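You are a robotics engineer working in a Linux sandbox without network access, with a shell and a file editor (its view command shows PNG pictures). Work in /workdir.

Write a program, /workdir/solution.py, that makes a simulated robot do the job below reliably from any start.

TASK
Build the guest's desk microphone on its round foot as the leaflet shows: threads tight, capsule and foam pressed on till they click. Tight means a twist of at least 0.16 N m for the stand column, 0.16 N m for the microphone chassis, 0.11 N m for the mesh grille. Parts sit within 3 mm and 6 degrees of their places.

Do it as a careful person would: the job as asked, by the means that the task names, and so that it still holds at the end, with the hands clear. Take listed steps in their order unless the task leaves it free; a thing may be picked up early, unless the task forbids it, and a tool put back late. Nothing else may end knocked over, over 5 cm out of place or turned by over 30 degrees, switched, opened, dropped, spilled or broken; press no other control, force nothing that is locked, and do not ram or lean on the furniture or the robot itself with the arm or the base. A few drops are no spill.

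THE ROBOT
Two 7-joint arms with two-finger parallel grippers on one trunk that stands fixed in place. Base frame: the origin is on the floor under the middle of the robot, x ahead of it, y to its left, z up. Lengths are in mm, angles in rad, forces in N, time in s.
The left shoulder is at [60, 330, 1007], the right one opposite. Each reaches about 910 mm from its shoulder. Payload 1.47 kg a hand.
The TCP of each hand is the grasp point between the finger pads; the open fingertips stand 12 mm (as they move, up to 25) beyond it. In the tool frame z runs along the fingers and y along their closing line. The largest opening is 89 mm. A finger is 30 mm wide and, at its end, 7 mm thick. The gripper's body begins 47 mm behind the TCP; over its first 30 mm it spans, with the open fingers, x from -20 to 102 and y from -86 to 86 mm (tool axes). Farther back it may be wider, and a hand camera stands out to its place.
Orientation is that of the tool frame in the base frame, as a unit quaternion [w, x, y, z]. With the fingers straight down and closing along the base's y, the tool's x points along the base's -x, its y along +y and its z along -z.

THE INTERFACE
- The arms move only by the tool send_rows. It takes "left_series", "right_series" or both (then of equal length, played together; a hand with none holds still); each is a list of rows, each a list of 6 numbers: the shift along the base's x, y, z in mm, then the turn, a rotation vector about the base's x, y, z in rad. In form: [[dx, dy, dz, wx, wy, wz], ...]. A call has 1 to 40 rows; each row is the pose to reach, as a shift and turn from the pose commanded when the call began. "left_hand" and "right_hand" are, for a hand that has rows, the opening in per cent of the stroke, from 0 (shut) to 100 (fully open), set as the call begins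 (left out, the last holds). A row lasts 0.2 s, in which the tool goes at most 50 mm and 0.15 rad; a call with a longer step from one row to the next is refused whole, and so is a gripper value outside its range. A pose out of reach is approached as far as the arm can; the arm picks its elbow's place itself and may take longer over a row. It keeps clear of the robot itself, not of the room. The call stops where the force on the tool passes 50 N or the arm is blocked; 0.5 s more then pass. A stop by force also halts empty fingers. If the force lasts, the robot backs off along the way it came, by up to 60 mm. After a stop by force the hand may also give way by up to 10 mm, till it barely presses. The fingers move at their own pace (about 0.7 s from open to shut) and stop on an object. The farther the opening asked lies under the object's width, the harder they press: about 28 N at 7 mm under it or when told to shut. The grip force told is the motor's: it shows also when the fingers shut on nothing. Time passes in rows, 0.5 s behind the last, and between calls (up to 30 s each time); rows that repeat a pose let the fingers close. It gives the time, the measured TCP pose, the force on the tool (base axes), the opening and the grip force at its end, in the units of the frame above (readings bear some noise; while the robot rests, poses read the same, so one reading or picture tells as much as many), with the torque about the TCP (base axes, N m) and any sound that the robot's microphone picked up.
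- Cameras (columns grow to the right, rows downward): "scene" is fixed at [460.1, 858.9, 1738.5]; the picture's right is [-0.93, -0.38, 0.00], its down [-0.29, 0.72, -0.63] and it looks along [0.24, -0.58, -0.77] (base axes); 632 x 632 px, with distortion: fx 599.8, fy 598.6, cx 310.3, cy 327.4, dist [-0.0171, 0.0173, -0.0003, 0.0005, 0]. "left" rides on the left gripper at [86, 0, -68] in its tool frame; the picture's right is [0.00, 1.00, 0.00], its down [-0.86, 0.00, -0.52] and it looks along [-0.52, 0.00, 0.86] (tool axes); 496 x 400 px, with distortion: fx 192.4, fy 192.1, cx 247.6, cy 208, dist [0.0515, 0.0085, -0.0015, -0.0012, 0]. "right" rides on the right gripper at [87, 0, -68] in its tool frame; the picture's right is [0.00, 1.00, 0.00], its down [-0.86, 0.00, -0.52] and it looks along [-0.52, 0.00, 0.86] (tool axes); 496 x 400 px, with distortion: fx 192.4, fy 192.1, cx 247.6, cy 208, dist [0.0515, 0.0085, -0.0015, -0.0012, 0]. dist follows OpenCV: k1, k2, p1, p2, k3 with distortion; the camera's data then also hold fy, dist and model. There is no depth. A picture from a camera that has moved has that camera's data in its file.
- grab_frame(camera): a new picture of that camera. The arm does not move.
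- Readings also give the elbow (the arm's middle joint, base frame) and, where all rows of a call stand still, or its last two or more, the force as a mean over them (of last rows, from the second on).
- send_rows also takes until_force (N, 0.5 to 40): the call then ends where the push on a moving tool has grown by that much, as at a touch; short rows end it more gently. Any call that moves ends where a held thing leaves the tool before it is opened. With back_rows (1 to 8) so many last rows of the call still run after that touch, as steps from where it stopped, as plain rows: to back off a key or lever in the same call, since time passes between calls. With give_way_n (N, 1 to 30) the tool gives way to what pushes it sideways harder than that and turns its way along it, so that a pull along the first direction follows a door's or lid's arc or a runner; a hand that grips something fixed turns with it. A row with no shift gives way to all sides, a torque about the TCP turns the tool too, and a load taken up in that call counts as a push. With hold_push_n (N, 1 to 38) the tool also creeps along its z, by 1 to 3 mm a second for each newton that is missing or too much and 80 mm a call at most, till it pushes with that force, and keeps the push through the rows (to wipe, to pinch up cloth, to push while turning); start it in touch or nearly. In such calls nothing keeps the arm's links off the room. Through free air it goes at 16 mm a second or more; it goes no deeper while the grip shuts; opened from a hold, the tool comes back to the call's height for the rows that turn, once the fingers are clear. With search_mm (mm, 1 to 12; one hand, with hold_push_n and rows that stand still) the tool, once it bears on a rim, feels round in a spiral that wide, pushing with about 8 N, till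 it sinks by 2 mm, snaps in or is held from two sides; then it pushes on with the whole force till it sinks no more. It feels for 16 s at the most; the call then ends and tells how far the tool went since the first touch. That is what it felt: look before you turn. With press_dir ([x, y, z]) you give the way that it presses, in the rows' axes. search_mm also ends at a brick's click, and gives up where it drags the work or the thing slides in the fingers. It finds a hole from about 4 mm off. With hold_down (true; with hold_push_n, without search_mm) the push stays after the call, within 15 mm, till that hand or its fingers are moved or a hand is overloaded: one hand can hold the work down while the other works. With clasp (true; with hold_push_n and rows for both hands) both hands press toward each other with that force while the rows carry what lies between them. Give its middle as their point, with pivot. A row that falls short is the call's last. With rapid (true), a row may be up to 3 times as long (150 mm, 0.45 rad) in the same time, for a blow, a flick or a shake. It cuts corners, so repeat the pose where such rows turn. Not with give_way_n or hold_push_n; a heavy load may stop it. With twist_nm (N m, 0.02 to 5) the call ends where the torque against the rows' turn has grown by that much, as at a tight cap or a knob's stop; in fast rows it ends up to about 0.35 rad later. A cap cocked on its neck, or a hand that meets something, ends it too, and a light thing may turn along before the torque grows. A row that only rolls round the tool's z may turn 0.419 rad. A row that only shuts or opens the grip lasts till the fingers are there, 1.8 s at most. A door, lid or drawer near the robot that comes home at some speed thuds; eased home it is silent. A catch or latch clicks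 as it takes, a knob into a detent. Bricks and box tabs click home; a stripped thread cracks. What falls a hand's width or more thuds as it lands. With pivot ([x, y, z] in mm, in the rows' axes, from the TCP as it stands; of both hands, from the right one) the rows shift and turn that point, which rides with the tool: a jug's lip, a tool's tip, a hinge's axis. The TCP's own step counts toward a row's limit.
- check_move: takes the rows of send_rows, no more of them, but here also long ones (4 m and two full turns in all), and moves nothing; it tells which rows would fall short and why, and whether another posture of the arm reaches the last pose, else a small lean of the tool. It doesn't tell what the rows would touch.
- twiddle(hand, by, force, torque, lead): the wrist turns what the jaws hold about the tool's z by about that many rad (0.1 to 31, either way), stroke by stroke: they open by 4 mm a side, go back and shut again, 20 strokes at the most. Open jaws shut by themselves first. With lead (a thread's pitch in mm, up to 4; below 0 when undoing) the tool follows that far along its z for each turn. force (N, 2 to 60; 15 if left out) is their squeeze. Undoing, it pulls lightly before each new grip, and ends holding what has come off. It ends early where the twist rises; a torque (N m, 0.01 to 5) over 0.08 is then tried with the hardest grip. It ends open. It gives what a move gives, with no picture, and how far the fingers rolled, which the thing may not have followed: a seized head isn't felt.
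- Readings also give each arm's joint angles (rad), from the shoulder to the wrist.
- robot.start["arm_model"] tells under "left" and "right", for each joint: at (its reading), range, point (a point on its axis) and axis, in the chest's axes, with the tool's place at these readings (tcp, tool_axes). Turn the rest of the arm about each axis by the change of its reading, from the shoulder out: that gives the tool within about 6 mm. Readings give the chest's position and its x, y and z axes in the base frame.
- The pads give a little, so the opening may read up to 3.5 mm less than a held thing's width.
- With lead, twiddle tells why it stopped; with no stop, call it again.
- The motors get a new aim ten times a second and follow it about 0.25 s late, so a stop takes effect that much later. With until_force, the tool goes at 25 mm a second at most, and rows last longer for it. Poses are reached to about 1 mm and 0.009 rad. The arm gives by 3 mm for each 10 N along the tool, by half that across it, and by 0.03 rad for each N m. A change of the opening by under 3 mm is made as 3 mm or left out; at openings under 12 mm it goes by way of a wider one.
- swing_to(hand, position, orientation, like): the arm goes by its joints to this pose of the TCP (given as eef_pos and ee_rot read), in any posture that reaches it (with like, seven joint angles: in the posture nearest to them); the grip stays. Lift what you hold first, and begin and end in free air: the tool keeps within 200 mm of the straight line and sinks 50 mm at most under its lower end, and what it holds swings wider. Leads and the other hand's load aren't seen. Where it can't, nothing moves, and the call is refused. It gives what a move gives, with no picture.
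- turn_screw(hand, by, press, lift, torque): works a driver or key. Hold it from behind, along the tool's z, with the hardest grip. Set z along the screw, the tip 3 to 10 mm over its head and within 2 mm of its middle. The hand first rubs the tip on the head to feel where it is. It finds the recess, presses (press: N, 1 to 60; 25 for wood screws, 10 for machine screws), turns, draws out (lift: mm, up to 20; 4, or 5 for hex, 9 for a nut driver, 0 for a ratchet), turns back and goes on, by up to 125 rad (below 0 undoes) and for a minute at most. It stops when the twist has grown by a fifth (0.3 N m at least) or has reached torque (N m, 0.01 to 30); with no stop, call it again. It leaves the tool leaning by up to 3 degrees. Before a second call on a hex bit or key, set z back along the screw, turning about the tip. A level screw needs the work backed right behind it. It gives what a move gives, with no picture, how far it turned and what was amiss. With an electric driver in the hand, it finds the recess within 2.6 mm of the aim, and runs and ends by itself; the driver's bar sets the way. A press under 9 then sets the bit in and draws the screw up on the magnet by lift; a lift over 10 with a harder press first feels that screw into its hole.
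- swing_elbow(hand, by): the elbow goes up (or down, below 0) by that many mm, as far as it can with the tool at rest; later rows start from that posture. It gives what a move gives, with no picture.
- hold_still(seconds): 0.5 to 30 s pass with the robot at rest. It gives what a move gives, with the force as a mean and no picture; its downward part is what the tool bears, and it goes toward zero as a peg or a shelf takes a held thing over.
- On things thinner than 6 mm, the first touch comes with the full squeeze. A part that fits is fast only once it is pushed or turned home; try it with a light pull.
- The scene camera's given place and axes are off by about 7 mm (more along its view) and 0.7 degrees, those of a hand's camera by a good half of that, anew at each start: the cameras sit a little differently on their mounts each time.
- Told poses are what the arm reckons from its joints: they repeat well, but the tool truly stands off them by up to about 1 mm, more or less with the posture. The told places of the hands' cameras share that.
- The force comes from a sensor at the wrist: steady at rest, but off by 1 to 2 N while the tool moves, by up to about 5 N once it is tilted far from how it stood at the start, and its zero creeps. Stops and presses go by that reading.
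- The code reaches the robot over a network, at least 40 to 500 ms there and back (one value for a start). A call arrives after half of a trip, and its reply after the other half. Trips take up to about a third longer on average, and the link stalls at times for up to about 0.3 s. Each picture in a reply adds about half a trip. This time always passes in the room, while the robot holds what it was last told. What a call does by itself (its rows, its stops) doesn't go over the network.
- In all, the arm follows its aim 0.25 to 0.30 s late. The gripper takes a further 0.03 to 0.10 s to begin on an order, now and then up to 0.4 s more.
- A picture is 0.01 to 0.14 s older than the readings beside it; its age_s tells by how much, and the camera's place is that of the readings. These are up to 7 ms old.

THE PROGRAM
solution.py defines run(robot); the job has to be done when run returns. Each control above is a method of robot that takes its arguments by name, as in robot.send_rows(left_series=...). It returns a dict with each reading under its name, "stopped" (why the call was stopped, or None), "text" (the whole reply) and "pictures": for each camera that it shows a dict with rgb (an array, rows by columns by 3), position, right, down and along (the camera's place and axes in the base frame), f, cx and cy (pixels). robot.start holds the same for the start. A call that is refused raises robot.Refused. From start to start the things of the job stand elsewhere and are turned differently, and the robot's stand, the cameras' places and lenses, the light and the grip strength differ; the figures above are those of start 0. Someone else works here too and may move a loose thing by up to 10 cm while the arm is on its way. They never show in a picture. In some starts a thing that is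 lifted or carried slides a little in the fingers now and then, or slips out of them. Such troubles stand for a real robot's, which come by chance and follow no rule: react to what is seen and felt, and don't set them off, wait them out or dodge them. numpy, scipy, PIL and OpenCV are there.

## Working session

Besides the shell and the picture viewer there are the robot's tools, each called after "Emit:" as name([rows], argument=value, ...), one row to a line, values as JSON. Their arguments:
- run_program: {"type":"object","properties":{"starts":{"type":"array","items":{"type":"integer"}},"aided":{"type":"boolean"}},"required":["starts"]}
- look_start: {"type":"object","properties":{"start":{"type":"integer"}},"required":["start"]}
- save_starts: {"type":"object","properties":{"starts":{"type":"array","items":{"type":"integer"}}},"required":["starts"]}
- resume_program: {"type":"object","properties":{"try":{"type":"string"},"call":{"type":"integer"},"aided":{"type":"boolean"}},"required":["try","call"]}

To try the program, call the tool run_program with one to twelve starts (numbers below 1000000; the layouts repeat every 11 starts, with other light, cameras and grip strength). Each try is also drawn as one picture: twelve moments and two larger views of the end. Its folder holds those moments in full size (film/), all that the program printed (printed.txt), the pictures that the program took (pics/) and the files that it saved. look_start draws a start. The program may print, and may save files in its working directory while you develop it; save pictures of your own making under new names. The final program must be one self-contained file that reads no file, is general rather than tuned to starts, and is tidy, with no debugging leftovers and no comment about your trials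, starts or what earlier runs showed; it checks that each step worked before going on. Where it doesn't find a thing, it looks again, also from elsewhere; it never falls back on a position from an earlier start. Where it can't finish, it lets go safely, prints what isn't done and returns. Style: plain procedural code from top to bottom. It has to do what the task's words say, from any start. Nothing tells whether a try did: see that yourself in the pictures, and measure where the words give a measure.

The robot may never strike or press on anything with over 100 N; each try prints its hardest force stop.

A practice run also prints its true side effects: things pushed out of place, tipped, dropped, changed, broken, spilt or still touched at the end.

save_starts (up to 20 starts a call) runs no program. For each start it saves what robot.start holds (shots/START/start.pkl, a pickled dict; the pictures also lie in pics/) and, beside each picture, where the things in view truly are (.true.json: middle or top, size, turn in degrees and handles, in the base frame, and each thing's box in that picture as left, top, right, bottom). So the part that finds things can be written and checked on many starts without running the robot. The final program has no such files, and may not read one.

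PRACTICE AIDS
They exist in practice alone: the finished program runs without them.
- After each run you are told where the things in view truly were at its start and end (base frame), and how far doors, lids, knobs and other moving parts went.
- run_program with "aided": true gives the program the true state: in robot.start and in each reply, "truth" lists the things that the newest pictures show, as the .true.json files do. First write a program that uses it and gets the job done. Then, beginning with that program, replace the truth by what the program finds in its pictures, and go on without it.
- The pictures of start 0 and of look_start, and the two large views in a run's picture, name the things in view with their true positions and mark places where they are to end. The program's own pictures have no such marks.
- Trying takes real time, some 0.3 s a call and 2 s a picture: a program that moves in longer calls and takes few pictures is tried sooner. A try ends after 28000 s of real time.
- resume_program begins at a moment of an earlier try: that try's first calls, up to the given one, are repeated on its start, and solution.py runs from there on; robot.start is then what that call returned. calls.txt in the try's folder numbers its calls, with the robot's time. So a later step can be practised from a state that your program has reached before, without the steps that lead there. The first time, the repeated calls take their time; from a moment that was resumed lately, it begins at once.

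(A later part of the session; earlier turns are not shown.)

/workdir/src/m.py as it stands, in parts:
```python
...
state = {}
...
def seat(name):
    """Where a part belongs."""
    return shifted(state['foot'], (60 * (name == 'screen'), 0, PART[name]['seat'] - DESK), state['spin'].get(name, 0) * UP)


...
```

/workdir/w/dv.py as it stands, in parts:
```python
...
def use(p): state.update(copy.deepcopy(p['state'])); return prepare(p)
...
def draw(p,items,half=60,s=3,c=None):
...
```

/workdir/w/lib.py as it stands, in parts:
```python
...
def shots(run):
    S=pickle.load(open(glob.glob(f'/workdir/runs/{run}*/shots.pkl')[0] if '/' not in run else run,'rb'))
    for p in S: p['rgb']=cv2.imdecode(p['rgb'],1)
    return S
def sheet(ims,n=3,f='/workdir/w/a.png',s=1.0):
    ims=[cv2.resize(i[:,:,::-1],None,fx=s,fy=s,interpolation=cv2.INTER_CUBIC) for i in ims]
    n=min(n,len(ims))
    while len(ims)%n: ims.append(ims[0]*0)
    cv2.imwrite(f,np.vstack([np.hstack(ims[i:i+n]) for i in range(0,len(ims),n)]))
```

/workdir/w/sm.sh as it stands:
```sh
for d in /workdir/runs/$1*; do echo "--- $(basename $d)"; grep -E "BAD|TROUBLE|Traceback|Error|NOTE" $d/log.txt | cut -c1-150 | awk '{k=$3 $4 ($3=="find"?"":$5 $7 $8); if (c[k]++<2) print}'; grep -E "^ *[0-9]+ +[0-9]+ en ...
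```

Emit:
run_program(starts=[72,73,74,75,76,77,78,79,80,81,82], aided=true)

```text
start 72: the program ran to its end; ended at 774 s after 474 calls; force stops 0; side effects: none; picture: runs/038_start72/film.png
truly, at the start (base frame, mm): damper ring middle [570.0, 209.0, 759.0], turned -86.0 degrees; logo cube middle [555.0, 419.0, 772.0], turned -86.0 degrees; shock mount middle [653.0, 386.0, 775.0], turned -86.0 degrees; preamp board middle [563.0, -330.0, 781.0], turned -88.0 degrees; body sleeve middle [558.0, -230.0, 786.0], turned -88.0 degrees; pop screen middle [685.0, 211.0, 868.0], turned -86.0 degrees; stand column middle [563.0, 314.0, 795.0], turned -86.0 degrees; microphone chassis middle [554.0, -130.0, 798.0], turned -88.0 degrees; microphone capsule middle [654.0, -126.0, 769.0], turned -88.0 degrees; mesh grille middle [658.0, -226.0, 779.0], turned -88.0 degrees; foam windscreen middle [662.0, -326.0, 781.0], turned -88.0 degrees; microphone parts tray middle [608.0, -228.0, 758.0], turned -88.0 degrees; stand parts tray middle [617.0, 323.0, 762.0], turned -86.0 degrees; round stand foot middle [670.0, 50.0, 772.0], turned -90.0 degrees; host boom swivel middle [814.0, -137.0, 847.0], turned to -0.0 degrees (shut 0.0, open 40.0); guest boom swivel middle [804.0, 221.0, 847.0], turned to -0.0 degrees (shut 0.0, open 40.0)
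truly, at the end (base frame, mm): logo cube middle [665.0, 55.0, 798.0], turned -90.0 degrees; shock mount middle [665.0, 55.0, 863.0], turned -92.0 degrees; body sleeve middle [665.0, 55.0, 902.0], turned -89.0 degrees; pop screen middle [665.0, -5.0, 884.0], turned -90.0 degrees; stand column middle [665.0, 55.0, 821.0], turned -128.0 degrees; microphone chassis middle [665.0, 55.0, 894.0], turned -88.0 degrees; foam windscreen middle [665.0, 55.0, 967.0], turned -88.0 degrees; stand parts tray middle [617.0, 323.0, 762.0], turned -86.0 degrees; microphone parts tray middle [610.0, -228.0, 758.0], turned -87.0 degrees; guest fader middle [640.0, -585.0, 788.0], slid to 60.0 (shut 0.0, open 60.0); guest mute button middle [672.0, -585.0, 783.0], slid to -0.0 (shut 0.0, open 2.0); guest boom swivel middle [804.0, 221.0, 847.0], turned to -0.0 degrees (shut 0.0, open 40.0); host fader middle [640.0, -635.0, 788.0], slid to 60.0 (shut 0.0, open 60.0); round stand foot middle [665.0, 55.0, 772.0], turned -90.0 degrees; guest gain knob middle [713.0, -585.0, 789.0], turned to 135.0 degrees (shut 0.0, open 270.0); music fader middle [580.0, -685.0, 788.0], slid to 0.0 (shut 0.0, open 60.0)
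truly, parts that move: host boom swivel turns from 0 (shut) to 40 (open) degrees: -0 at the start, -0 to -0 on the way, -0 at the end; guest boom swivel turns from 0 (shut) to 40 (open) degrees: -0 at the start, -0 to -0 on the way, -0 at the end; guest fader slides from 0 (shut) to 60 (open) mm: 60 at the start, 60 to 60 on the way, 60 at the end; guest mute button slides from 0 (shut) to 2 (open) mm: -0 at the start, -0 to -0 on the way, -0 at the end; host fader slides from 0 (shut) to 60 (open) mm: 60 at the start, 60 to 60 on the way, 60 at the end; dial turns from 0 (shut) to 355 (open) degrees: 0 at the start, 0 to 0 on the way, 0 at the end; guest gain knob turns from 0 (shut) to 270 (open) degrees: 135 at the start, 135 to 135 on the way, 135 at the end; music fader slides from 0 (shut) to 60 (open) mm: 0 at the start, 0 to 0 on the way, 0 at the end

start 73: the program ran to its end; ended at 853 s after 468 calls; force stops 0; side effects: none; picture: runs/038_start73/film.png
truly, at the start (base frame, mm): damper ring middle [506.0, 204.0, 759.0], turned -91.0 degrees; logo cube middle [508.0, 414.0, 772.0], turned -91.0 degrees; shock mount middle [602.0, 373.0, 775.0], turned -91.0 degrees; preamp board middle [508.0, -350.0, 781.0], turned -96.0 degrees; body sleeve middle [517.0, -250.0, 786.0], turned -96.0 degrees; pop screen middle [620.0, 196.0, 868.0], turned -91.0 degrees; stand column middle [507.0, 309.0, 795.0], turned -91.0 degrees; microphone chassis middle [527.0, -151.0, 798.0], turned -96.0 degrees; microphone capsule middle [627.0, -161.0, 769.0], turned -96.0 degrees; mesh grille middle [616.0, -260.0, 779.0], turned -96.0 degrees; foam windscreen middle [606.0, -360.0, 781.0], turned -96.0 degrees; stand parts tray middle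 [562.0, 313.0, 762.0], turned -91.0 degrees; microphone parts tray middle [567.0, -255.0, 758.0], turned -96.0 degrees; guest boom swivel middle [754.0, 221.0, 847.0], turned to -0.0 degrees (shut 0.0, open 40.0); round stand foot middle [620.0, 50.0, 772.0], turned -90.0 degrees; host boom swivel middle [764.0, -137.0, 847.0], turned to -0.0 degrees (shut 0.0, open 40.0)
truly, at the end (base frame, mm): damper ring middle [610.0, 51.0, 775.0], turned -26.0 degrees; logo cube middle [609.0, 50.0, 798.0], turned -90.0 degrees; shock mount middle [609.0, 51.0, 863.0], turned -91.0 degrees; body sleeve middle [611.0, 51.0, 902.0], turned -96.0 degrees; pop screen middle [611.0, -9.0, 884.0], turned -90.0 degrees; stand column middle [610.0, 51.0, 821.0], turned -135.0 degrees; microphone chassis middle [610.0, 51.0, 894.0], turned -88.0 degrees; foam windscreen middle [610.0, 51.0, 967.0], turned -91.0 degrees; stand parts tray middle [562.0, 313.0, 762.0], turned -91.0 degrees; microphone parts tray middle [568.0, -255.0, 758.0], turned -96.0 degrees; guest fader middle [590.0, -585.0, 788.0], slid to 60.0 (shut 0.0, open 60.0); guest boom swivel middle [754.0, 221.0, 847.0], turned to -0.0 degrees (shut 0.0, open 40.0); guest mute button middle [622.0, -585.0, 783.0], slid to -0.0 (shut 0.0, open 2.0); host fader middle [590.0, -635.0, 788.0], slid to 60.0 (shut 0.0, open 60.0); binder clip middle [760.0, -240.0, 758.0], turned -70.0 degrees; memory card middle [746.0, -402.0, 751.0], turned -98.0 degrees
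truly, parts that move: guest boom swivel turns from 0 (shut) to 40 (open) degrees: -0 at the start, -0 to -0 on the way, -0 at the end; host boom swivel turns from 0 (shut) to 40 (open) degrees: -0 at the start, -0 to -0 on the way, -0 at the end; guest fader slides from 0 (shut) to 60 (open) mm: 60 at the start, 60 to 60 on the way, 60 at the end; guest mute button slides from 0 (shut) to 2 (open) mm: -0 at the start, -0 to -0 on the way, -0 at the end; guest gain knob turns from 0 (shut) to 270 (open) degrees: 135 at the start, 135 to 135 on the way, 135 at the end; dial turns from 0 (shut) to 355 (open) degrees: 0 at the start, 0 to 0 on the way, 0 at the end; host fader slides from 0 (shut) to 60 (open) mm: 60 at the start, 60 to 60 on the way, 60 at the end

start 74: the program ran to its end; ended at 817 s after 496 calls; force stops 0; side effects: none; picture: runs/038_start74/film.png
truly, at the start (base frame, mm): damper ring middle [570.0, 240.0, 759.0], turned -95.0 degrees; logo cube middle [589.0, 449.0, 772.0], turned -95.0 degrees; shock mount middle [680.0, 400.0, 775.0], turned -95.0 degrees; preamp board middle [576.0, -337.0, 781.0], turned -85.0 degrees; body sleeve middle [565.0, -238.0, 786.0], turned -85.0 degrees; pop screen middle [684.0, 222.0, 868.0], turned -95.0 degrees; stand column middle [579.0, 344.0, 795.0], turned -95.0 degrees; microphone chassis middle [556.0, -138.0, 798.0], turned -85.0 degrees; microphone capsule middle [656.0, -129.0, 769.0], turned -85.0 degrees; mesh grille middle [665.0, -229.0, 779.0], turned -85.0 degrees; foam windscreen middle [674.0, -328.0, 781.0], turned -85.0 degrees; music fader middle [580.0, -685.0, 788.0], slid to 0.0 (shut 0.0, open 60.0); host fader middle [640.0, -635.0, 788.0], slid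 to 60.0 (shut 0.0, open 60.0); guest fader middle [640.0, -585.0, 788.0], slid to 60.0 (shut 0.0, open 60.0); stand parts tray middle [635.0, 344.0, 762.0], turned -95.0 degrees; host mute button middle [672.0, -635.0, 783.0], slid to -0.0 (shut 0.0, open 2.0)
truly, at the end (base frame, mm): logo cube middle [667.0, 55.0, 798.0], turned -93.0 degrees; shock mount middle [669.0, 55.0, 863.0], turned -90.0 degrees; body sleeve middle [669.0, 55.0, 902.0], turned -86.0 degrees; pop screen middle [667.0, -3.0, 884.0], turned -92.0 degrees; microphone chassis middle [668.0, 55.0, 894.0], turned -90.0 degrees; foam windscreen middle [668.0, 55.0, 967.0], turned 31.0 degrees; stand parts tray middle [635.0, 344.0, 762.0], turned -95.0 degrees; microphone parts tray middle [617.0, -233.0, 758.0], turned -84.0 degrees; guest fader middle [640.0, -585.0, 788.0], slid to 60.0 (shut 0.0, open 60.0); guest boom swivel middle [804.0, 221.0, 847.0], turned to -0.0 degrees (shut 0.0, open 40.0); host fader middle [640.0, -635.0, 788.0], slid to 60.0 (shut 0.0, open 60.0); round stand foot middle [668.0, 55.0, 772.0], turned -92.0 degrees; binder clip middle [810.0, -240.0, 758.0], turned -70.0 degrees; memory card middle [796.0, -402.0, 751.0], turned -98.0 degrees
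truly, parts that move: music fader slides from 0 (shut) to 60 (open) mm: 0 at the start, 0 to 0 on the way, 0 at the end; host fader slides from 0 (shut) to 60 (open) mm: 60 at the start, 60 to 60 on the way, 60 at the end; guest fader slides from 0 (shut) to 60 (open) mm: 60 at the start, 60 to 60 on the way, 60 at the end; host mute button slides from 0 (shut) to 2 (open) mm: -0 at the start, -0 to -0 on the way, -0 at the end; jingle button slides from 0 (shut) to 2 (open) mm: -0 at the start, -0 to -0 on the way, -0 at the end; guest mute button slides from 0 (shut) to 2 (open) mm: -0 at the start, -0 to -0 on the way, -0 at the end; guest boom swivel turns from 0 (shut) to 40 (open) degrees: -0 at the start, -0 to -0 on the way, -0 at the end; host boom swivel turns from 0 (shut) to 40 (open) degrees: -0 at the start, -0 to -0 on the way, -0 at the end

start 75: the program ran to its end; ended at 751 s after 460 calls; force stops 0; side effects: none; picture: runs/038_start75/film.png
truly, at the start (base frame, mm): damper ring middle [563.0, 117.0, 759.0], turned -94.0 degrees; logo cube middle [579.0, 326.0, 772.0], turned -94.0 degrees; shock mount middle [670.0, 279.0, 775.0], turned -94.0 degrees; preamp board middle [563.0, -419.0, 781.0], turned -88.0 degrees; body sleeve middle [559.0, -319.0, 786.0], turned -88.0 degrees; pop screen middle [677.0, 101.0, 868.0], turned -94.0 degrees; stand column middle [571.0, 222.0, 795.0], turned -94.0 degrees; microphone chassis middle [556.0, -219.0, 798.0], turned -88.0 degrees; microphone capsule middle [656.0, -216.0, 769.0], turned -88.0 degrees; mesh grille middle [659.0, -316.0, 779.0], turned -88.0 degrees; foam windscreen middle [662.0, -416.0, 781.0], turned -88.0 degrees; stand parts tray middle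 [626.0, 223.0, 762.0], turned -94.0 degrees; microphone parts tray middle [609.0, -317.0, 758.0], turned -88.0 degrees; guest boom swivel middle [804.0, 121.0, 847.0], turned to -0.0 degrees (shut 0.0, open 40.0); round stand foot middle [670.0, -50.0, 772.0], turned -90.0 degrees; host boom swivel middle [814.0, -237.0, 847.0], turned to -0.0 degrees (shut 0.0, open 40.0)
truly, at the end (base frame, mm): logo cube middle [666.0, -58.0, 798.0], turned -91.0 degrees; shock mount middle [664.0, -58.0, 863.0], turned -91.0 degrees; body sleeve middle [664.0, -58.0, 902.0], turned -91.0 degrees; pop screen middle [664.0, -118.0, 884.0], turned -91.0 degrees; stand column middle [665.0, -58.0, 821.0], turned -140.0 degrees; microphone chassis middle [665.0, -58.0, 894.0], turned -96.0 degrees; foam windscreen middle [665.0, -58.0, 967.0], turned -89.0 degrees; microphone parts tray middle [610.0, -317.0, 758.0], turned -88.0 degrees; stand parts tray middle [626.0, 223.0, 762.0], turned -94.0 degrees; dial middle [680.0, 580.0, 798.0], turned to 0.0 degrees (shut 0.0, open 355.0); kitchen timer middle [680.0, 580.0, 767.0], turned -80.0 degrees; host boom swivel middle [814.0, -237.0, 847.0], turned to -0.0 degrees (shut 0.0, open 40.0); round stand foot middle [665.0, -58.0, 772.0], turned -91.0 degrees; binder clip middle [810.0, -340.0, 758.0], turned -70.0 degrees; highlighter middle [802.0, 369.0, 758.0], turned 8.0 degrees; highlighter cap middle [796.0, 416.0, 759.0], turned 8.0 degrees
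truly, parts that move: guest boom swivel turns from 0 (shut) to 40 (open) degrees: -0 at the start, -0 to -0 on the way, -0 at the end; host boom swivel turns from 0 (shut) to 40 (open) degrees: -0 at the start, -0 to -0 on the way, -0 at the end; dial turns from 0 (shut) to 355 (open) degrees: 0 at the start, 0 to 0 on the way, 0 at the end; guest fader slides from 0 (shut) to 60 (open) mm: 60 at the start, 60 to 60 on the way, 60 at the end

start 76: the program ran to its end; ended at 901 s after 458 calls; force stops 0; side effects: none; picture: runs/038_start76/film.png
truly, at the start (base frame, mm): damper ring middle [612.0, 182.0, 759.0], turned -85.0 degrees; logo cube middle [596.0, 391.0, 772.0], turned -85.0 degrees; shock mount middle [694.0, 359.0, 775.0], turned -85.0 degrees; preamp board middle [629.0, -396.0, 781.0], turned -88.0 degrees; body sleeve middle [623.0, -296.0, 786.0], turned -88.0 degrees; pop screen middle [728.0, 184.0, 868.0], turned -85.0 degrees; stand column middle [604.0, 287.0, 795.0], turned -85.0 degrees; microphone chassis middle [618.0, -196.0, 798.0], turned -88.0 degrees; microphone capsule middle [718.0, -192.0, 769.0], turned -88.0 degrees; mesh grille middle [723.0, -291.0, 779.0], turned -88.0 degrees; foam windscreen middle [727.0, -391.0, 781.0], turned -88.0 degrees; music fader middle [630.0, -735.0, 788.0], slid to 0.0 (shut 0.0, open 60.0); stand parts tray middle [659.0, 296.0, 762.0], turned -85.0 degrees; guest fader middle [690.0, -635.0, 788.0], slid to 60.0 (shut 0.0, open 60.0); host fader middle [690.0, -685.0, 788.0], slid to 60.0 (shut 0.0, open 60.0); round stand foot middle [720.0, 0.0, 772.0], turned -90.0 degrees
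truly, at the end (base frame, mm): logo cube middle [713.0, 2.0, 798.0], turned -89.0 degrees; shock mount middle [714.0, 4.0, 863.0], turned -92.0 degrees; body sleeve middle [714.0, 3.0, 902.0], turned -89.0 degrees; pop screen middle [714.0, -57.0, 884.0], turned -91.0 degrees; stand column middle [714.0, 3.0, 821.0], turned -123.0 degrees; microphone chassis middle [714.0, 3.0, 894.0], turned -90.0 degrees; foam windscreen middle [714.0, 3.0, 967.0], turned 37.0 degrees; stand parts tray middle [659.0, 296.0, 762.0], turned -85.0 degrees; microphone parts tray middle [675.0, -294.0, 758.0], turned -87.0 degrees
truly, parts that move: music fader slides from 0 (shut) to 60 (open) mm: 0 at the start, 0 to 0 on the way, 0 at the end; guest fader slides from 0 (shut) to 60 (open) mm: 60 at the start, 60 to 60 on the way, 60 at the end; host fader slides from 0 (shut) to 60 (open) mm: 60 at the start, 60 to 60 on the way, 60 at the end; guest mute button slides from 0 (shut) to 2 (open) mm: -0 at the start, -0 to -0 on the way, -0 at the end; dial turns from 0 (shut) to 355 (open) degrees: 0 at the start, 0 to 0 on the way, 0 at the end; guest boom swivel turns from 0 (shut) to 40 (open) degrees: -0 at the start, -0 to -0 on the way, -0 at the end; host boom swivel turns from 0 (shut) to 40 (open) degrees: -0 at the start, -0 to -0 on the way, -0 at the end

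start 77: the program ran to its end; ended at 903 s after 476 calls; force stops 0; side effects: none; picture: runs/038_start77/film.png
truly, at the start (base frame, mm): damper ring middle [583.0, 150.0, 759.0], turned -87.0 degrees; logo cube middle [572.0, 360.0, 772.0], turned -87.0 degrees; shock mount middle [669.0, 325.0, 775.0], turned -87.0 degrees; preamp board middle [580.0, -376.0, 781.0], turned -95.0 degrees; body sleeve middle [587.0, -276.0, 786.0], turned -95.0 degrees; pop screen middle [698.0, 149.0, 868.0], turned -87.0 degrees; stand column middle [577.0, 255.0, 795.0], turned -87.0 degrees; microphone chassis middle [596.0, -177.0, 798.0], turned -95.0 degrees; microphone capsule middle [695.0, -185.0, 769.0], turned -95.0 degrees; mesh grille middle [687.0, -285.0, 779.0], turned -95.0 degrees; foam windscreen middle [679.0, -384.0, 781.0], turned -95.0 degrees; mug middle [610.0, 780.0, 797.0], turned 110.0 degrees; dial middle [680.0, 630.0, 798.0], turned to 0.0 degrees (shut 0.0, open 355.0); microphone parts tray middle [637.0, -281.0, 758.0], turned -95.0 degrees; kitchen timer middle [680.0, 630.0, 767.0], turned -80.0 degrees; tall glass middle [770.0, 790.0, 825.0], turned -90.0 degrees
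truly, at the end (base frame, mm): logo cube middle [667.0, 0.0, 798.0], turned -89.0 degrees; shock mount middle [666.0, 1.0, 863.0], turned -89.0 degrees; body sleeve middle [667.0, 0.0, 902.0], turned -96.0 degrees; pop screen middle [662.0, -60.0, 884.0], turned -90.0 degrees; microphone chassis middle [667.0, 0.0, 894.0], turned -87.0 degrees; foam windscreen middle [667.0, 0.0, 967.0], turned -93.0 degrees; microphone parts tray middle [639.0, -281.0, 758.0], turned -94.0 degrees; stand parts tray middle [632.0, 263.0, 762.0], turned -87.0 degrees; guest boom swivel middle [804.0, 171.0, 847.0], turned to -0.0 degrees (shut 0.0, open 40.0); host boom swivel middle [814.0, -187.0, 847.0], turned to -0.0 degrees (shut 0.0, open 40.0); dial middle [680.0, 630.0, 798.0], turned to 0.0 degrees (shut 0.0, open 355.0); binder clip middle [810.0, -290.0, 758.0], turned -70.0 degrees
truly, parts that move: dial turns from 0 (shut) to 355 (open) degrees: 0 at the start, 0 to 0 on the way, 0 at the end; guest boom swivel turns from 0 (shut) to 40 (open) degrees: -0 at the start, -0 to -0 on the way, -0 at the end; guest fader slides from 0 (shut) to 60 (open) mm: 60 at the start, 60 to 60 on the way, 60 at the end; guest mute button slides from 0 (shut) to 2 (open) mm: -0 at the start, -0 to -0 on the way, -0 at the end; host boom swivel turns from 0 (shut) to 40 (open) degrees: -0 at the start, -0 to -0 on the way, -0 at the end; guest gain knob turns from 0 (shut) to 270 (open) degrees: 135 at the start, 135 to 135 on the way, 135 at the end

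start 78: the program ran to its end; ended at 851 s after 478 calls; force stops 0; side effects: none; picture: runs/038_start78/film.png
truly, at the start (base frame, mm): damper ring middle [569.0, 247.0, 759.0], turned -92.0 degrees; logo cube middle [575.0, 457.0, 772.0], turned -92.0 degrees; shock mount middle [669.0, 414.0, 775.0], turned -92.0 degrees; preamp board middle [591.0, -312.0, 781.0], turned -91.0 degrees; body sleeve middle [591.0, -212.0, 786.0], turned -91.0 degrees; pop screen middle [683.0, 236.0, 868.0], turned -92.0 degrees; stand column middle [572.0, 352.0, 795.0], turned -92.0 degrees; microphone chassis middle [593.0, -112.0, 798.0], turned -91.0 degrees; microphone capsule middle [693.0, -114.0, 769.0], turned -91.0 degrees; mesh grille middle [691.0, -214.0, 779.0], turned -91.0 degrees; foam windscreen middle [690.0, -314.0, 781.0], turned -91.0 degrees; microphone parts tray middle [641.0, -213.0, 758.0], turned -91.0 degrees; round stand foot middle [670.0, 50.0, 772.0], turned -90.0 degrees; stand parts tray middle [627.0, 355.0, 762.0], turned -92.0 degrees; host boom swivel middle [814.0, -137.0, 847.0], turned to -0.0 degrees (shut 0.0, open 40.0); guest boom swivel middle [804.0, 221.0, 847.0], turned to -0.0 degrees (shut 0.0, open 40.0)
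truly, at the end (base frame, mm): damper ring middle [664.0, 51.0, 775.0], turned -26.0 degrees; logo cube middle [665.0, 51.0, 798.0], turned -90.0 degrees; shock mount middle [664.0, 50.0, 863.0], turned -91.0 degrees; body sleeve middle [664.0, 50.0, 902.0], turned -93.0 degrees; pop screen middle [663.0, -8.0, 884.0], turned -91.0 degrees; stand column middle [664.0, 50.0, 821.0], turned -134.0 degrees; microphone chassis middle [664.0, 50.0, 894.0], turned -87.0 degrees; mesh grille middle [664.0, 50.0, 959.0], turned -109.0 degrees; foam windscreen middle [664.0, 50.0, 967.0], turned -90.0 degrees; stand parts tray middle [627.0, 355.0, 762.0], turned -92.0 degrees; microphone parts tray middle [642.0, -213.0, 758.0], turned -91.0 degrees; guest fader middle [640.0, -585.0, 788.0], slid to 60.0 (shut 0.0, open 60.0); guest mute button middle [672.0, -585.0, 783.0], slid to -0.0 (shut 0.0, open 2.0); guest boom swivel middle [804.0, 221.0, 847.0], turned to -0.0 degrees (shut 0.0, open 40.0); host fader middle [640.0, -635.0, 788.0], slid to 60.0 (shut 0.0, open 60.0); guest gain knob middle [713.0, -585.0, 789.0], turned to 135.0 degrees (shut 0.0, open 270.0)
truly, parts that move: host boom swivel turns from 0 (shut) to 40 (open) degrees: -0 at the start, -0 to -0 on the way, -0 at the end; guest boom swivel turns from 0 (shut) to 40 (open) degrees: -0 at the start, -0 to -0 on the way, -0 at the end; guest fader slides from 0 (shut) to 60 (open) mm: 60 at the start, 60 to 60 on the way, 60 at the end; guest mute button slides from 0 (shut) to 2 (open) mm: -0 at the start, -0 to -0 on the way, -0 at the end; host fader slides from 0 (shut) to 60 (open) mm: 60 at the start, 60 to 60 on the way, 60 at the end; guest gain knob turns from 0 (shut) to 270 (open) degrees: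 135 at the start, 135 to 135 on the way, 135 at the end; dial turns from 0 (shut) to 355 (open) degrees: 0 at the start, 0 to 0 on the way, 0 at the end

start 79: the program ran to its end; ended at 903 s after 478 calls; force stops 0; side effects: none; picture: runs/038_start79/film.png
truly, at the start (base frame, mm): damper ring middle [534.0, 164.0, 759.0], turned -85.0 degrees; logo cube middle [516.0, 373.0, 772.0], turned -85.0 degrees; shock mount middle [614.0, 341.0, 775.0], turned -85.0 degrees; preamp board middle [524.0, -373.0, 781.0], turned -94.0 degrees; body sleeve middle [530.0, -274.0, 786.0], turned -94.0 degrees; pop screen middle [649.0, 166.0, 868.0], turned -85.0 degrees; stand column middle [525.0, 269.0, 795.0], turned -85.0 degrees; microphone chassis middle [538.0, -174.0, 798.0], turned -94.0 degrees; microphone capsule middle [638.0, -182.0, 769.0], turned -94.0 degrees; mesh grille middle [630.0, -281.0, 779.0], turned -94.0 degrees; foam windscreen middle [622.0, -381.0, 781.0], turned -94.0 degrees; stand parts tray middle [579.0, 278.0, 762.0], turned -85.0 degrees; microphone parts tray middle [580.0, -277.0, 758.0], turned -94.0 degrees; round stand foot middle [620.0, 0.0, 772.0], turned -90.0 degrees; guest boom swivel middle [754.0, 171.0, 847.0], turned to -0.0 degrees (shut 0.0, open 40.0); host boom swivel middle [764.0, -187.0, 847.0], turned to -0.0 degrees (shut 0.0, open 40.0)
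truly, at the end (base frame, mm): damper ring middle [620.0, 0.0, 775.0], turned -25.0 degrees; logo cube middle [621.0, 0.0, 798.0], turned -91.0 degrees; shock mount middle [620.0, 2.0, 863.0], turned -90.0 degrees; body sleeve middle [620.0, 1.0, 902.0], turned -96.0 degrees; pop screen middle [620.0, -59.0, 884.0], turned -89.0 degrees; microphone chassis middle [620.0, 1.0, 894.0], turned -86.0 degrees; foam windscreen middle [620.0, 1.0, 967.0], turned -99.0 degrees; microphone parts tray middle [581.0, -278.0, 758.0], turned -94.0 degrees; stand parts tray middle [579.0, 278.0, 762.0], turned -85.0 degrees; guest boom swivel middle [754.0, 171.0, 847.0], turned to -0.0 degrees (shut 0.0, open 40.0); host boom swivel middle [764.0, -187.0, 847.0], turned to -0.0 degrees (shut 0.0, open 40.0); binder clip middle [760.0, -290.0, 758.0], turned -70.0 degrees; guest fader middle [590.0, -635.0, 788.0], slid to 60.0 (shut 0.0, open 60.0); highlighter middle [752.0, 419.0, 758.0], turned 8.0 degrees; dial middle [630.0, 630.0, 798.0], turned to 0.0 degrees (shut 0.0, open 355.0); memory card middle [746.0, -452.0, 751.0], turned -98.0 degrees
truly, parts that move: guest boom swivel turns from 0 (shut) to 40 (open) degrees: -0 at the start, -0 to -0 on the way, -0 at the end; host boom swivel turns from 0 (shut) to 40 (open) degrees: -0 at the start, -0 to -0 on the way, -0 at the end; dial turns from 0 (shut) to 355 (open) degrees: 0 at the start, 0 to 0 on the way, 0 at the end; guest fader slides from 0 (shut) to 60 (open) mm: 60 at the start, 60 to 60 on the way, 60 at the end; guest mute button slides from 0 (shut) to 2 (open) mm: -0 at the start, -0 to -0 on the way, -0 at the end

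start 80: the program ran to its end; ended at 1003 s after 500 calls; force stops 0; side effects: none; picture: runs/038_start80/film.png
truly, at the start (base frame, mm): damper ring middle [576.0, 193.0, 759.0], turned -94.0 degrees; logo cube middle [592.0, 402.0, 772.0], turned -94.0 degrees; shock mount middle [684.0, 355.0, 775.0], turned -94.0 degrees; preamp board middle [578.0, -397.0, 781.0], turned -84.0 degrees; body sleeve middle [566.0, -298.0, 786.0], turned -84.0 degrees; pop screen middle [690.0, 177.0, 868.0], turned -94.0 degrees; stand column middle [584.0, 298.0, 795.0], turned -94.0 degrees; microphone chassis middle [556.0, -198.0, 798.0], turned -84.0 degrees; microphone capsule middle [655.0, -188.0, 769.0], turned -84.0 degrees; mesh grille middle [666.0, -287.0, 779.0], turned -84.0 degrees; foam windscreen middle [676.0, -387.0, 781.0], turned -84.0 degrees; stand parts tray middle [639.0, 298.0, 762.0], turned -94.0 degrees; microphone parts tray middle [616.0, -293.0, 758.0], turned -84.0 degrees; guest boom swivel middle [804.0, 171.0, 847.0], turned to -0.0 degrees (shut 0.0, open 40.0); round stand foot middle [670.0, 0.0, 772.0], turned -90.0 degrees; host boom swivel middle [814.0, -187.0, 847.0], turned to -0.0 degrees (shut 0.0, open 40.0)
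truly, at the end (base frame, mm): damper ring middle [668.0, -1.0, 775.0], turned -34.0 degrees; logo cube middle [668.0, -2.0, 798.0], turned -90.0 degrees; shock mount middle [668.0, -1.0, 863.0], turned -90.0 degrees; body sleeve middle [668.0, -1.0, 902.0], turned -85.0 degrees; pop screen middle [667.0, -61.0, 884.0], turned -90.0 degrees; stand column middle [667.0, -1.0, 821.0], turned -132.0 degrees; microphone chassis middle [667.0, -1.0, 894.0], turned -91.0 degrees; mesh grille middle [667.0, -1.0, 959.0], turned -100.0 degrees; foam windscreen middle [667.0, -1.0, 967.0], turned -84.0 degrees; microphone parts tray middle [618.0, -292.0, 758.0], turned -83.0 degrees; stand parts tray middle [639.0, 298.0, 762.0], turned -94.0 degrees; guest fader middle [640.0, -635.0, 788.0], slid to 60.0 (shut 0.0, open 60.0); guest boom swivel middle [804.0, 171.0, 847.0], turned to -0.0 degrees (shut 0.0, open 40.0); host boom swivel middle [814.0, -187.0, 847.0], turned to -0.0 degrees (shut 0.0, open 40.0); dial middle [680.0, 630.0, 798.0], turned to 0.0 degrees (shut 0.0, open 355.0); binder clip middle [810.0, -290.0, 758.0], turned -70.0 degrees
truly, parts that move: guest boom swivel turns from 0 (shut) to 40 (open) degrees: -0 at the start, -0 to -0 on the way, -0 at the end; host boom swivel turns from 0 (shut) to 40 (open) degrees: -0 at the start, -0 to -0 on the way, -0 at the end; dial turns from 0 (shut) to 355 (open) degrees: 0 at the start, 0 to 0 on the way, 0 at the end; guest fader slides from 0 (shut) to 60 (open) mm: 60 at the start, 60 to 60 on the way, 60 at the end; guest mute button slides from 0 (shut) to 2 (open) mm: -0 at the start, -0 to -0 on the way, -0 at the end; guest gain knob turns from 0 (shut) to 270 (open) degrees: 135 at the start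, 135 to 135 on the way, 135 at the end

start 81: the program ran to its end; ended at 837 s after 476 calls; force stops 0; side effects: none; picture: runs/038_start81/film.png
truly, at the start (base frame, mm): damper ring middle [635.0, 113.0, 759.0], turned -89.0 degrees; logo cube middle [633.0, 323.0, 772.0], turned -89.0 degrees; shock mount middle [728.0, 284.0, 775.0], turned -89.0 degrees; preamp board middle [611.0, -454.0, 781.0], turned -88.0 degrees; body sleeve middle [606.0, -354.0, 786.0], turned -88.0 degrees; pop screen middle [750.0, 107.0, 868.0], turned -89.0 degrees; stand column middle [634.0, 218.0, 795.0], turned -89.0 degrees; microphone chassis middle [603.0, -254.0, 798.0], turned -88.0 degrees; microphone capsule middle [703.0, -251.0, 769.0], turned -88.0 degrees; mesh grille middle [706.0, -351.0, 779.0], turned -88.0 degrees; foam windscreen middle [709.0, -451.0, 781.0], turned -88.0 degrees; microphone parts tray middle [656.0, -352.0, 758.0], turned -88.0 degrees; mug middle [660.0, 730.0, 797.0], turned 110.0 degrees; dial middle [730.0, 580.0, 798.0], turned to 0.0 degrees (shut 0.0, open 355.0); kitchen timer middle [730.0, 580.0, 767.0], turned -80.0 degrees; host boom swivel middle [864.0, -237.0, 847.0], turned to -0.0 degrees (shut 0.0, open 40.0)
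truly, at the end (base frame, mm): logo cube middle [715.0, -49.0, 798.0], turned -91.0 degrees; shock mount middle [714.0, -49.0, 863.0], turned -92.0 degrees; body sleeve middle [715.0, -50.0, 902.0], turned -91.0 degrees; pop screen middle [713.0, -110.0, 884.0], turned -91.0 degrees; stand column middle [714.0, -50.0, 821.0], turned -134.0 degrees; microphone chassis middle [714.0, -50.0, 894.0], turned -91.0 degrees; foam windscreen middle [714.0, -50.0, 967.0], turned -87.0 degrees; microphone parts tray middle [658.0, -353.0, 758.0], turned -88.0 degrees; stand parts tray middle [689.0, 224.0, 762.0], turned -89.0 degrees; dial middle [730.0, 580.0, 798.0], turned to 0.0 degrees (shut 0.0, open 355.0)
truly, parts that move: dial turns from 0 (shut) to 355 (open) degrees: 0 at the start, 0 to 0 on the way, 0 at the end; host boom swivel turns from 0 (shut) to 40 (open) degrees: -0 at the start, -0 to -0 on the way, -0 at the end; guest boom swivel turns from 0 (shut) to 40 (open) degrees: -0 at the start, -0 to -0 on the way, -0 at the end; guest fader slides from 0 (shut) to 60 (open) mm: 60 at the start, 60 to 60 on the way, 60 at the end; guest mute button slides from 0 (shut) to 2 (open) mm: -0 at the start, -0 to -0 on the way, -0 at the end

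start 82: the program ran to its end; ended at 856 s after 500 calls; force stops 0; side effects: none; picture: runs/038_start82/film.png
truly, at the start (base frame, mm): damper ring middle [614.0, 232.0, 759.0], turned -88.0 degrees; logo cube middle [607.0, 442.0, 772.0], turned -88.0 degrees; shock mount middle [703.0, 405.0, 775.0], turned -88.0 degrees; preamp board middle [634.0, -333.0, 781.0], turned -93.0 degrees; body sleeve middle [638.0, -234.0, 786.0], turned -93.0 degrees; pop screen middle [729.0, 229.0, 868.0], turned -88.0 degrees; stand column middle [610.0, 337.0, 795.0], turned -88.0 degrees; microphone chassis middle [643.0, -134.0, 798.0], turned -93.0 degrees; microphone capsule middle [743.0, -139.0, 769.0], turned -93.0 degrees; mesh grille middle [738.0, -239.0, 779.0], turned -93.0 degrees; foam windscreen middle [732.0, -339.0, 781.0], turned -93.0 degrees; music fader middle [630.0, -685.0, 788.0], slid to 0.0 (shut 0.0, open 60.0); host fader middle [690.0, -635.0, 788.0], slid to 60.0 (shut 0.0, open 60.0); guest fader middle [690.0, -585.0, 788.0], slid to 60.0 (shut 0.0, open 60.0); host mute button middle [722.0, -635.0, 783.0], slid to -0.0 (shut 0.0, open 2.0); jingle button middle [722.0, -685.0, 783.0], slid to -0.0 (shut 0.0, open 2.0)
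truly, at the end (base frame, mm): logo cube middle [718.0, 50.0, 798.0], turned -91.0 degrees; shock mount middle [718.0, 50.0, 863.0], turned -92.0 degrees; body sleeve middle [718.0, 50.0, 902.0], turned -95.0 degrees; pop screen middle [717.0, -11.0, 884.0], turned -90.0 degrees; microphone chassis middle [718.0, 49.0, 894.0], turned -89.0 degrees; foam windscreen middle [718.0, 49.0, 967.0], turned -93.0 degrees; stand parts tray middle [665.0, 344.0, 762.0], turned -88.0 degrees; microphone parts tray middle [689.0, -236.0, 758.0], turned -93.0 degrees
truly, parts that move: music fader slides from 0 (shut) to 60 (open) mm: 0 at the start, 0 to 0 on the way, 0 at the end; host fader slides from 0 (shut) to 60 (open) mm: 60 at the start, 60 to 60 on the way, 60 at the end; guest fader slides from 0 (shut) to 60 (open) mm: 60 at the start, 60 to 60 on the way, 60 at the end; host mute button slides from 0 (shut) to 2 (open) mm: -0 at the start, -0 to -0 on the way, -0 at the end; jingle button slides from 0 (shut) to 2 (open) mm: -0 at the start, -0 to -0 on the way, -0 at the end; guest mute button slides from 0 (shut) to 2 (open) mm: -0 at the start, -0 to -0 on the way, -0 at the end; guest boom swivel turns from 0 (shut) to 40 (open) degrees: -0 at the start, -0 to -0 on the way, -0 at the end; host boom swivel turns from 0 (shut) to 40 (open) degrees: -0 at the start, -0 to -0 on the way, -0 at the end
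```

```bash
cd /workdir; cp -r src src_v7; sh w/sm.sh 038 | cut -c1-230; grep -E " (lean|plug|lowered) .*" runs/038_start77/log.txt | tail -9 | cut -c1-120
```

```text
--- 038_start72
  21    31 find board [4, 5, 6, 7] 0.05 [205.  -48.4  -4.1  28.1] BAD
  49   102 find board [4, 5, 6, 7] 0.07 [208.6 -50.   -4.1  38.6] BAD
 474   774 end foot 665 55 z750 y-90 ring z770 column z780 y-128 cube z780 y-90 mount z842 y-92 chassis z850 y-88 board -1 -1 z876 y-88 sleeve z870 capsule z932 grille z934 foam z940 screen 0 -60 z770 y-90 cpu 126
--- 038_start73
 468   852 end foot 610 51 z750 y-90 ring z770 column z780 y-135 cube -1 -1 z780 y-90 mount -1 0 z842 y-91 chassis z850 y-88 board z876 y-88 sleeve 1 0 z870 capsule z932 grille z934 foam z940 screen 1 -60 z770 y-90 cpu 124
--- 038_start74
  21    38 find board [4, 5, 6, 7] 0.09 [-1.1  2.4 -0.1  3. ] BAD
  21    38 find board [4, 5, 6, 7] 0.05 [193.5 -38.3  -4.1  22.7] BAD
 496   817 end foot 668 55 z750 y-92 ring z770 column z780 y-139 cube -1 0 z780 y-93 mount 1 0 z842 y-90 chassis z850 y-90 board 0 -1 z876 y-90 sleeve 1 0 z870 capsule z932 grille z934 foam z940 screen -1 -58 z770 y-92 t1 cpu 133
--- 038_start75
  21    32 find board [4, 5, 6, 7] 0.1 [-3.1 -3.1 -0.   0.4] BAD
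  21    32 find board [4, 5, 6, 7] 0.06 [207.3 -70.5  -4.   24.7] BAD
 334   550 find grille [59] 0.39 [-3.2 -2.3  0.1  0. ] BAD
 460   751 end foot 665 -58 z750 y-91 ring 0 -1 z770 column z780 y-140 cube 1 0 z780 y-91 mount -1 0 z842 y-91 chassis z850 y-96 board -1 1 z876 y-96 sleeve -1 0 z870 capsule z932 grille z934 foam z940 screen -1 -60 z770 y-91 cpu 
--- 038_start76
 183   380 find chassis [40] 0.29 [-1.3 -2.1 -0.   8.2] BAD
 458   900 end foot 714 3 z750 y-90 ring 0 -1 z770 column z780 y-123 cube -1 -1 z780 y-89 mount 0 1 z842 y-92 chassis z850 y-90 board z876 y-90 sleeve z870 capsule z932 grille z934 foam z940 screen 0 -60 z770 y-91 cpu 98
--- 038_start77
  21    41 find board [4, 5, 6, 7] 0.08 [ 4.6 -5.2 -0.  -8.9] BAD
  21    41 find board [4, 5, 6, 7] 0.09 [210.3 -69.4  -4.1 -16.2] BAD
 476   903 end foot 667 0 z750 y-90 ring -1 0 z770 column z780 y-128 cube z780 y-89 mount -1 1 z842 y-89 chassis z850 y-87 board 0 1 z876 y-87 sleeve z870 capsule z932 grille z934 foam z940 screen -5 -60 z768 y-90 t3 cpu 125
--- 038_start78
  21    35 find board [4, 5, 6, 7] 0.12 [ 1.5  2.  -0.1  8.3] BAD
  21    35 find board [4, 5, 6, 7] 0.05 [181.  -68.4  -4.   29. ] BAD
 478   850 end foot 664 50 z750 y-91 ring 0 1 z770 column z780 y-134 cube 1 1 z780 y-90 mount z842 y-91 chassis z850 y-87 board z876 y-87 sleeve z870 capsule z932 grille z934 foam z940 screen -1 -58 z770 y-91 t1 cpu 116
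--- 038_start79
  21    37 find board [4, 5, 6, 7] 0.08 [-2.2  1.4 -0.1 -4. ] BAD
  21    37 find board [4, 5, 6, 7] 0.03 [202.2 -67.7  -4.  -34.1] BAD
 324   632 find grille [58, 59] 0.09 [  5.  -97.3   0.1   0. ] BAD
 324   632 TROUBLE The grille: it is no longer where it was seen. <grille 6 -183 z754 y-92 t0>
 478   902 end foot 620 1 z750 y-90 ring 0 -1 z770 column z780 y-128 cube 1 -1 z780 y-91 mount 0 1 z842 y-90 chassis z850 y-86 board z876 y-85 sleeve z870 capsule z932 grille z934 foam z940 screen 0 -60 z770 y-89 cpu 128
--- 038_start80
  21    42 find board [4, 5, 6, 7] 0.06 [194.9 -27.5  -4.   25.4] BAD
  49   123 find board [4, 5, 6, 7] 0.06 [194.1 -31.1  -4.1  39.4] BAD
 338   679 find capsule [58] 0.31 [ 2.8 -1.3 -0.1  0. ] BAD
 500  1003 end foot 667 -1 z750 y-90 ring 1 0 z770 column z780 y-132 cube 1 -1 z780 y-90 mount 1 0 z842 y-90 chassis z850 y-91 board -48 -1 z876 y-92 sleeve 1 0 z870 capsule z932 grille z934 foam z940 screen 0 -60 z770 y-90 cpu 11
--- 038_start81
 476   837 end foot 714 -50 z750 y-91 ring z770 column z780 y-134 cube 1 1 z780 y-91 mount 0 1 z842 y-92 chassis z850 y-91 board z876 y-91 sleeve 1 0 z870 capsule z932 grille z934 foam z940 screen -1 -60 z770 y-91 cpu 102
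--- 038_start82
 500   856 end foot 718 49 z750 y-91 ring z770 column z780 y-133 cube 0 1 z780 y-91 mount 0 1 z842 y-92 chassis z850 y-89 board -1 0 z876 y-89 sleeve 0 1 z870 capsule z932 grille z934 foam z940 screen -1 -60 z770 y-90 cpu 97
 281   544 lowered [-0.1  0.4 29.2] <board 0 0 z905 y-88 t0> False
 300   583 lowered [ 0.2 -0.1 -0.6] <sleeve 1 0 z870 y-95 t0> False
 321   617 lowered [0.1 0.1 1. ] <capsule 0 0 z933 y-94 t0> False
 347   661 lowered [ 0.3 -0.1  2.8] <grille 0 0 z937 y-94 t0> False
 416   776 lowered [ 0.4 -0.5  2.3] <foam 0 1 z940 y-94 t2> False
 448   853 plug [-82.2   1.1 201.4] [-1.1 -2.3 38.9] [0.7 0. ] [ 0.9 -0.4 -0.1  0.3]
 455   866 lowered [-0.3 -0.8  0.3] <screen -1 -59 z770 y-90 t1> True
 461   873 lean 78 [ 2.7 -0. ] <screen 0 -60 z770 y-91 t0>
 471   891 lean 80 [-1.8 -0.5] <screen -5 -60 z768 y-90 t3>
```

```bash
cd /workdir/w; awk '$1>=448' ../runs/038_start77/log.txt | cut -c1-150 | sed -E 's/q \[[^]]*\]//' | head -30; grep -h " lean " ../runs/03[678]*/log.txt | sed -E 's/.*lean [0-9]+//; s/<screen//' | tr '\n' ';'; cat > t1.py <<'E'
from dv import *
S=shots('038_start77')
ims=[]
for i in 77,78:
    p=S[i]; use(p); ims.append(draw(p,[('screen',seat('screen')),('foam',seat('foam')),('foot',state['foot']),('sleeve',seat('sleeve'))],200,1.9,c=(248,200)))
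sheet(ims,2)
E
python3 t1.py
```

```text
 448   853 work [75, 76] [667.7   0.9 750. ] [ 0.7  0.9 -0.  -0.1]
 448   853 plug [-82.2   1.1 201.4] [-1.1 -2.3 38.9] [0.7 0. ] [ 0.9 -0.4 -0.1  0.3]
 449   853    . fit_screen/plug_in/move l 2 [ 652.4  -58.2 1019.6] F [ 0.7 -0.3  0.7] 0.03 w 8.8  <screen 0 -58 z802 y-90 t1>  
 450   857    . plug_in/lower/move l 2 [ 652.3  -57.5 1013. ] F [ 0.  -0.5  0.5] 0.05 w 8.8  <screen 0 -58 z795 y-90 t1>  
 451   858    . lower/settle/nudge l 1 [ 652.4  -57.5 1012.9] F [ 0.1 -0.6  0.5] 0.06 w 8.8  <screen 0 -58 z795 y-90 t1>  
 452   859    . lower/settle/nudge l 1 [ 651.3  -57.4 1012.8] F [ 0.2 -0.4  0.6] 0.03 w 8.8  <screen -1 -58 z795 y-90 t1>  
 453   860    . lower/settle/nudge l 1 [ 651.3  -57.6 1012.9] F [ 0.5 -0.4  0.5] 0.04 w 8.8  <screen -1 -58 z795 y-90 t1>  
 454   861    . plug_in/lower/nudge l 5 [651.7 -58.3 992.5] F [ 0.3 -1.6  0.7] 0.05 w 8.8  <screen -1 -59 z775 y-90 t1>  
 455   863    . plug_in/lower/nudge l 8 [651.5 -58.6 987.3] F [-0.3 -1.   1.3] 0.02 w 9.2  <screen -1 -59 z770 y-90 t1>  ['stopped in r
 455   866 lowered [-0.3 -0.8  0.3] <screen -1 -59 z770 y-90 t1> True
 456   866    . fit/fit_screen l 6 [651.8 -57.4 987.4] F [ 0.5 -0.2  1. ] 0.02 w 12.0  <screen 0 -59 z770 y-90 t0>  
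 457   868    . fit_screen/let_go/grip l 1 [651.8 -57.4 987.4] F [ 0.3 -0.2  1.1] 0.02 w 16.8  <screen 0 -61 z770 y-90 t1>  
 458   869    . fit_screen/look_at_screen/nudge l 5 [ 624.7  -57.3 1040.6] F [ 0.5 -0.2  1.3] 0.02 w 16.8  <screen 0 -60 z770 y-91 t0> 
 459   871    . fit_screen/look_at_screen/nudge l 5 [ 565.3  -57.4 1010.6] F [0.3 0.  0.6] 0.01 w 16.8  <screen 0 -60 z770 y-91 t0>  
 461   873 lean 78 [ 2.7 -0. ] <screen 0 -60 z770 y-91 t0>
 462   873    . fit/fit_screen/move l 2 [ 634.4  -58.9 1037.4] F [0.5 0.3 0.9] -0.01 w 19.9  <screen 0 -60 z770 y-91 t0>  
 463   877    . fit_screen/descend/move l 12 [659.2 -58.8 988.5] F [ 0.7 -0.3  0.8] 0.03 w 19.9  <screen 0 -60 z770 y-91 t0>  
 464   880    . fit/fit_screen/grip l 1 [659.5 -59.  988.7] F [ 0.7 -0.4  1.1] 0.03 w 9.2  <screen 0 -59 z770 y-89 t0>  
 465   882    . fit/fit_screen/move l 5 [653.9 -59.4 988.4] F [ 0.  -0.3  2.5] 0.02 w 9.2  <screen -3 -60 z769 y-90 t1>  
 466   884    . fit/fit_screen l 6 [654.1 -59.2 986.4] F [ 0.5 -0.4  0.8] 0.04 w 12.8  <screen -5 -60 z768 y-90 t3>  
 467   886    . fit_screen/let_go/grip l 1 [654.1 -59.2 986.4] F [ 0.6 -0.2  0.5] 0.03 w 16.8  <screen -5 -60 z768 y-90 t3>  
 468   887    . fit_screen/look_at_screen/nudge l 5 [ 627.9  -58.9 1040.7] F [ 0.2 -0.5  0.6] 0.05 w 16.8  <screen -5 -60 z768 y-90 t3>
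 469   889    . fit_screen/look_at_screen/nudge l 5 [ 567.8  -57.8 1010.7] F [0.4 0.2 0.8] 0.0 w 16.8  <screen -5 -60 z768 y-90 t3>  
 471   891 lean 80 [-1.8 -0.5] <screen -5 -60 z768 y-90 t3>
 472   891    . withdraw/travel/move l 11 [ 429.9  328.9 1000.1] F [0.9 0.  0.3] 0.01 w 16.8  <screen -5 -60 z768 y-90 t3>  
 472   896 SAY The microphone is built. <screen -5 -60 z768 y-90 t3>
 473   896    . free_hand/nudge l 2 [ 429.7  329.5 1029.9] F [ 0.3 -0.1  0.7] 0.02 w 16.8  <screen -5 -60 z768 y-90 t3>  
 474   898    . withdraw/travel/move l 1 [ 430.1  329.9 1000.1] F [0.4 0.3 0.4] 0.01 w 16.8  <screen -5 -60 z768 y-90 t3>  
 475   899    . free_hand/nudge r 5 [ 572.1 -139.8  911.3] F [ 0.  -0.7  0.3] 0.05 w 60.5  <screen -5 -60 z768 y-90 t3>  
 476   901    . withdraw/travel/move r 7 [ 429.4 -330.2  999.9] F [-0.1 -0.6  0.2] 0.01 w 60.5  <screen -5 -60 z768 y-90 t3>  
 [0.5 2.3]  0 -57 z770 y-90 t1>; [0.  1.4]  0 -58 z770 y-90 t1>; [ 0.  -1.4]  1 -60 z770 y-89 t0>; [-1.4 -0.9]  -1 -60 z770 y-90 t0>; [ 0.4 -0.5]  0 -62 z770 y-90 t1>; [ 0.5 -1.4]  2 -61 z770 y-89 t1>; [ 1.4 -0. ]  1 -60 z770 y-90 t0>; [ 0.  -0.5]  1 -60 z770 y-89 t0>; [-0.  -0.5]  -1 -60 z770 y-90 t0>; [-0.9 -0.9]  0 -60 z770 y-90 t0>; [0.  0.5]  0 -59 z770 y-90 t0>; [-0.5 -3.2]  -1 -63 z770 y-90 t2>; [-0.9 -0.4]  -1 -60 z770 y-90 t0>; [0.  0.9]  0 -58 z770 y-90 t1>; [ 0.4 -0.9]  0 -60 z770 y-90 t0>; [ 0.5 -0.5]  1 -60 z770 y-90 t0>; [ 0.3 -5.5]  -1 -64 z770 y-92 t2>; [0.  0.5]  -1 -58 z770 y-92 t1>; [ 0.4 -1.4]  -1 -60 z770 y-91 t0>; [-0.4  2.7]  0 -56 z770 y-90 t2>; [-0.  -0.5]  0 -60 z770 y-91 t0>; [ 2.7 -0. ]  0 -60 z770 y-91 t0>; [-1.8 -0.5]  -5 -60 z768 y-90 t3>; [-0.9  0.9]  -1 -58 z770 y-91 t1>; [-0.5 -0.9]  0 -60 z770 y-89 t0>; [-4.1 -1.3]  -4 -61 z769 y-90 t2>; [ 0.9 -0.5]  0 -60 z770 y-90 t0>;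 [-0.  -0.9]  -1 -60 z770 y-91 t0>; [-0.  -0.5]  -1 -60 z770 y-90 t0>;
```

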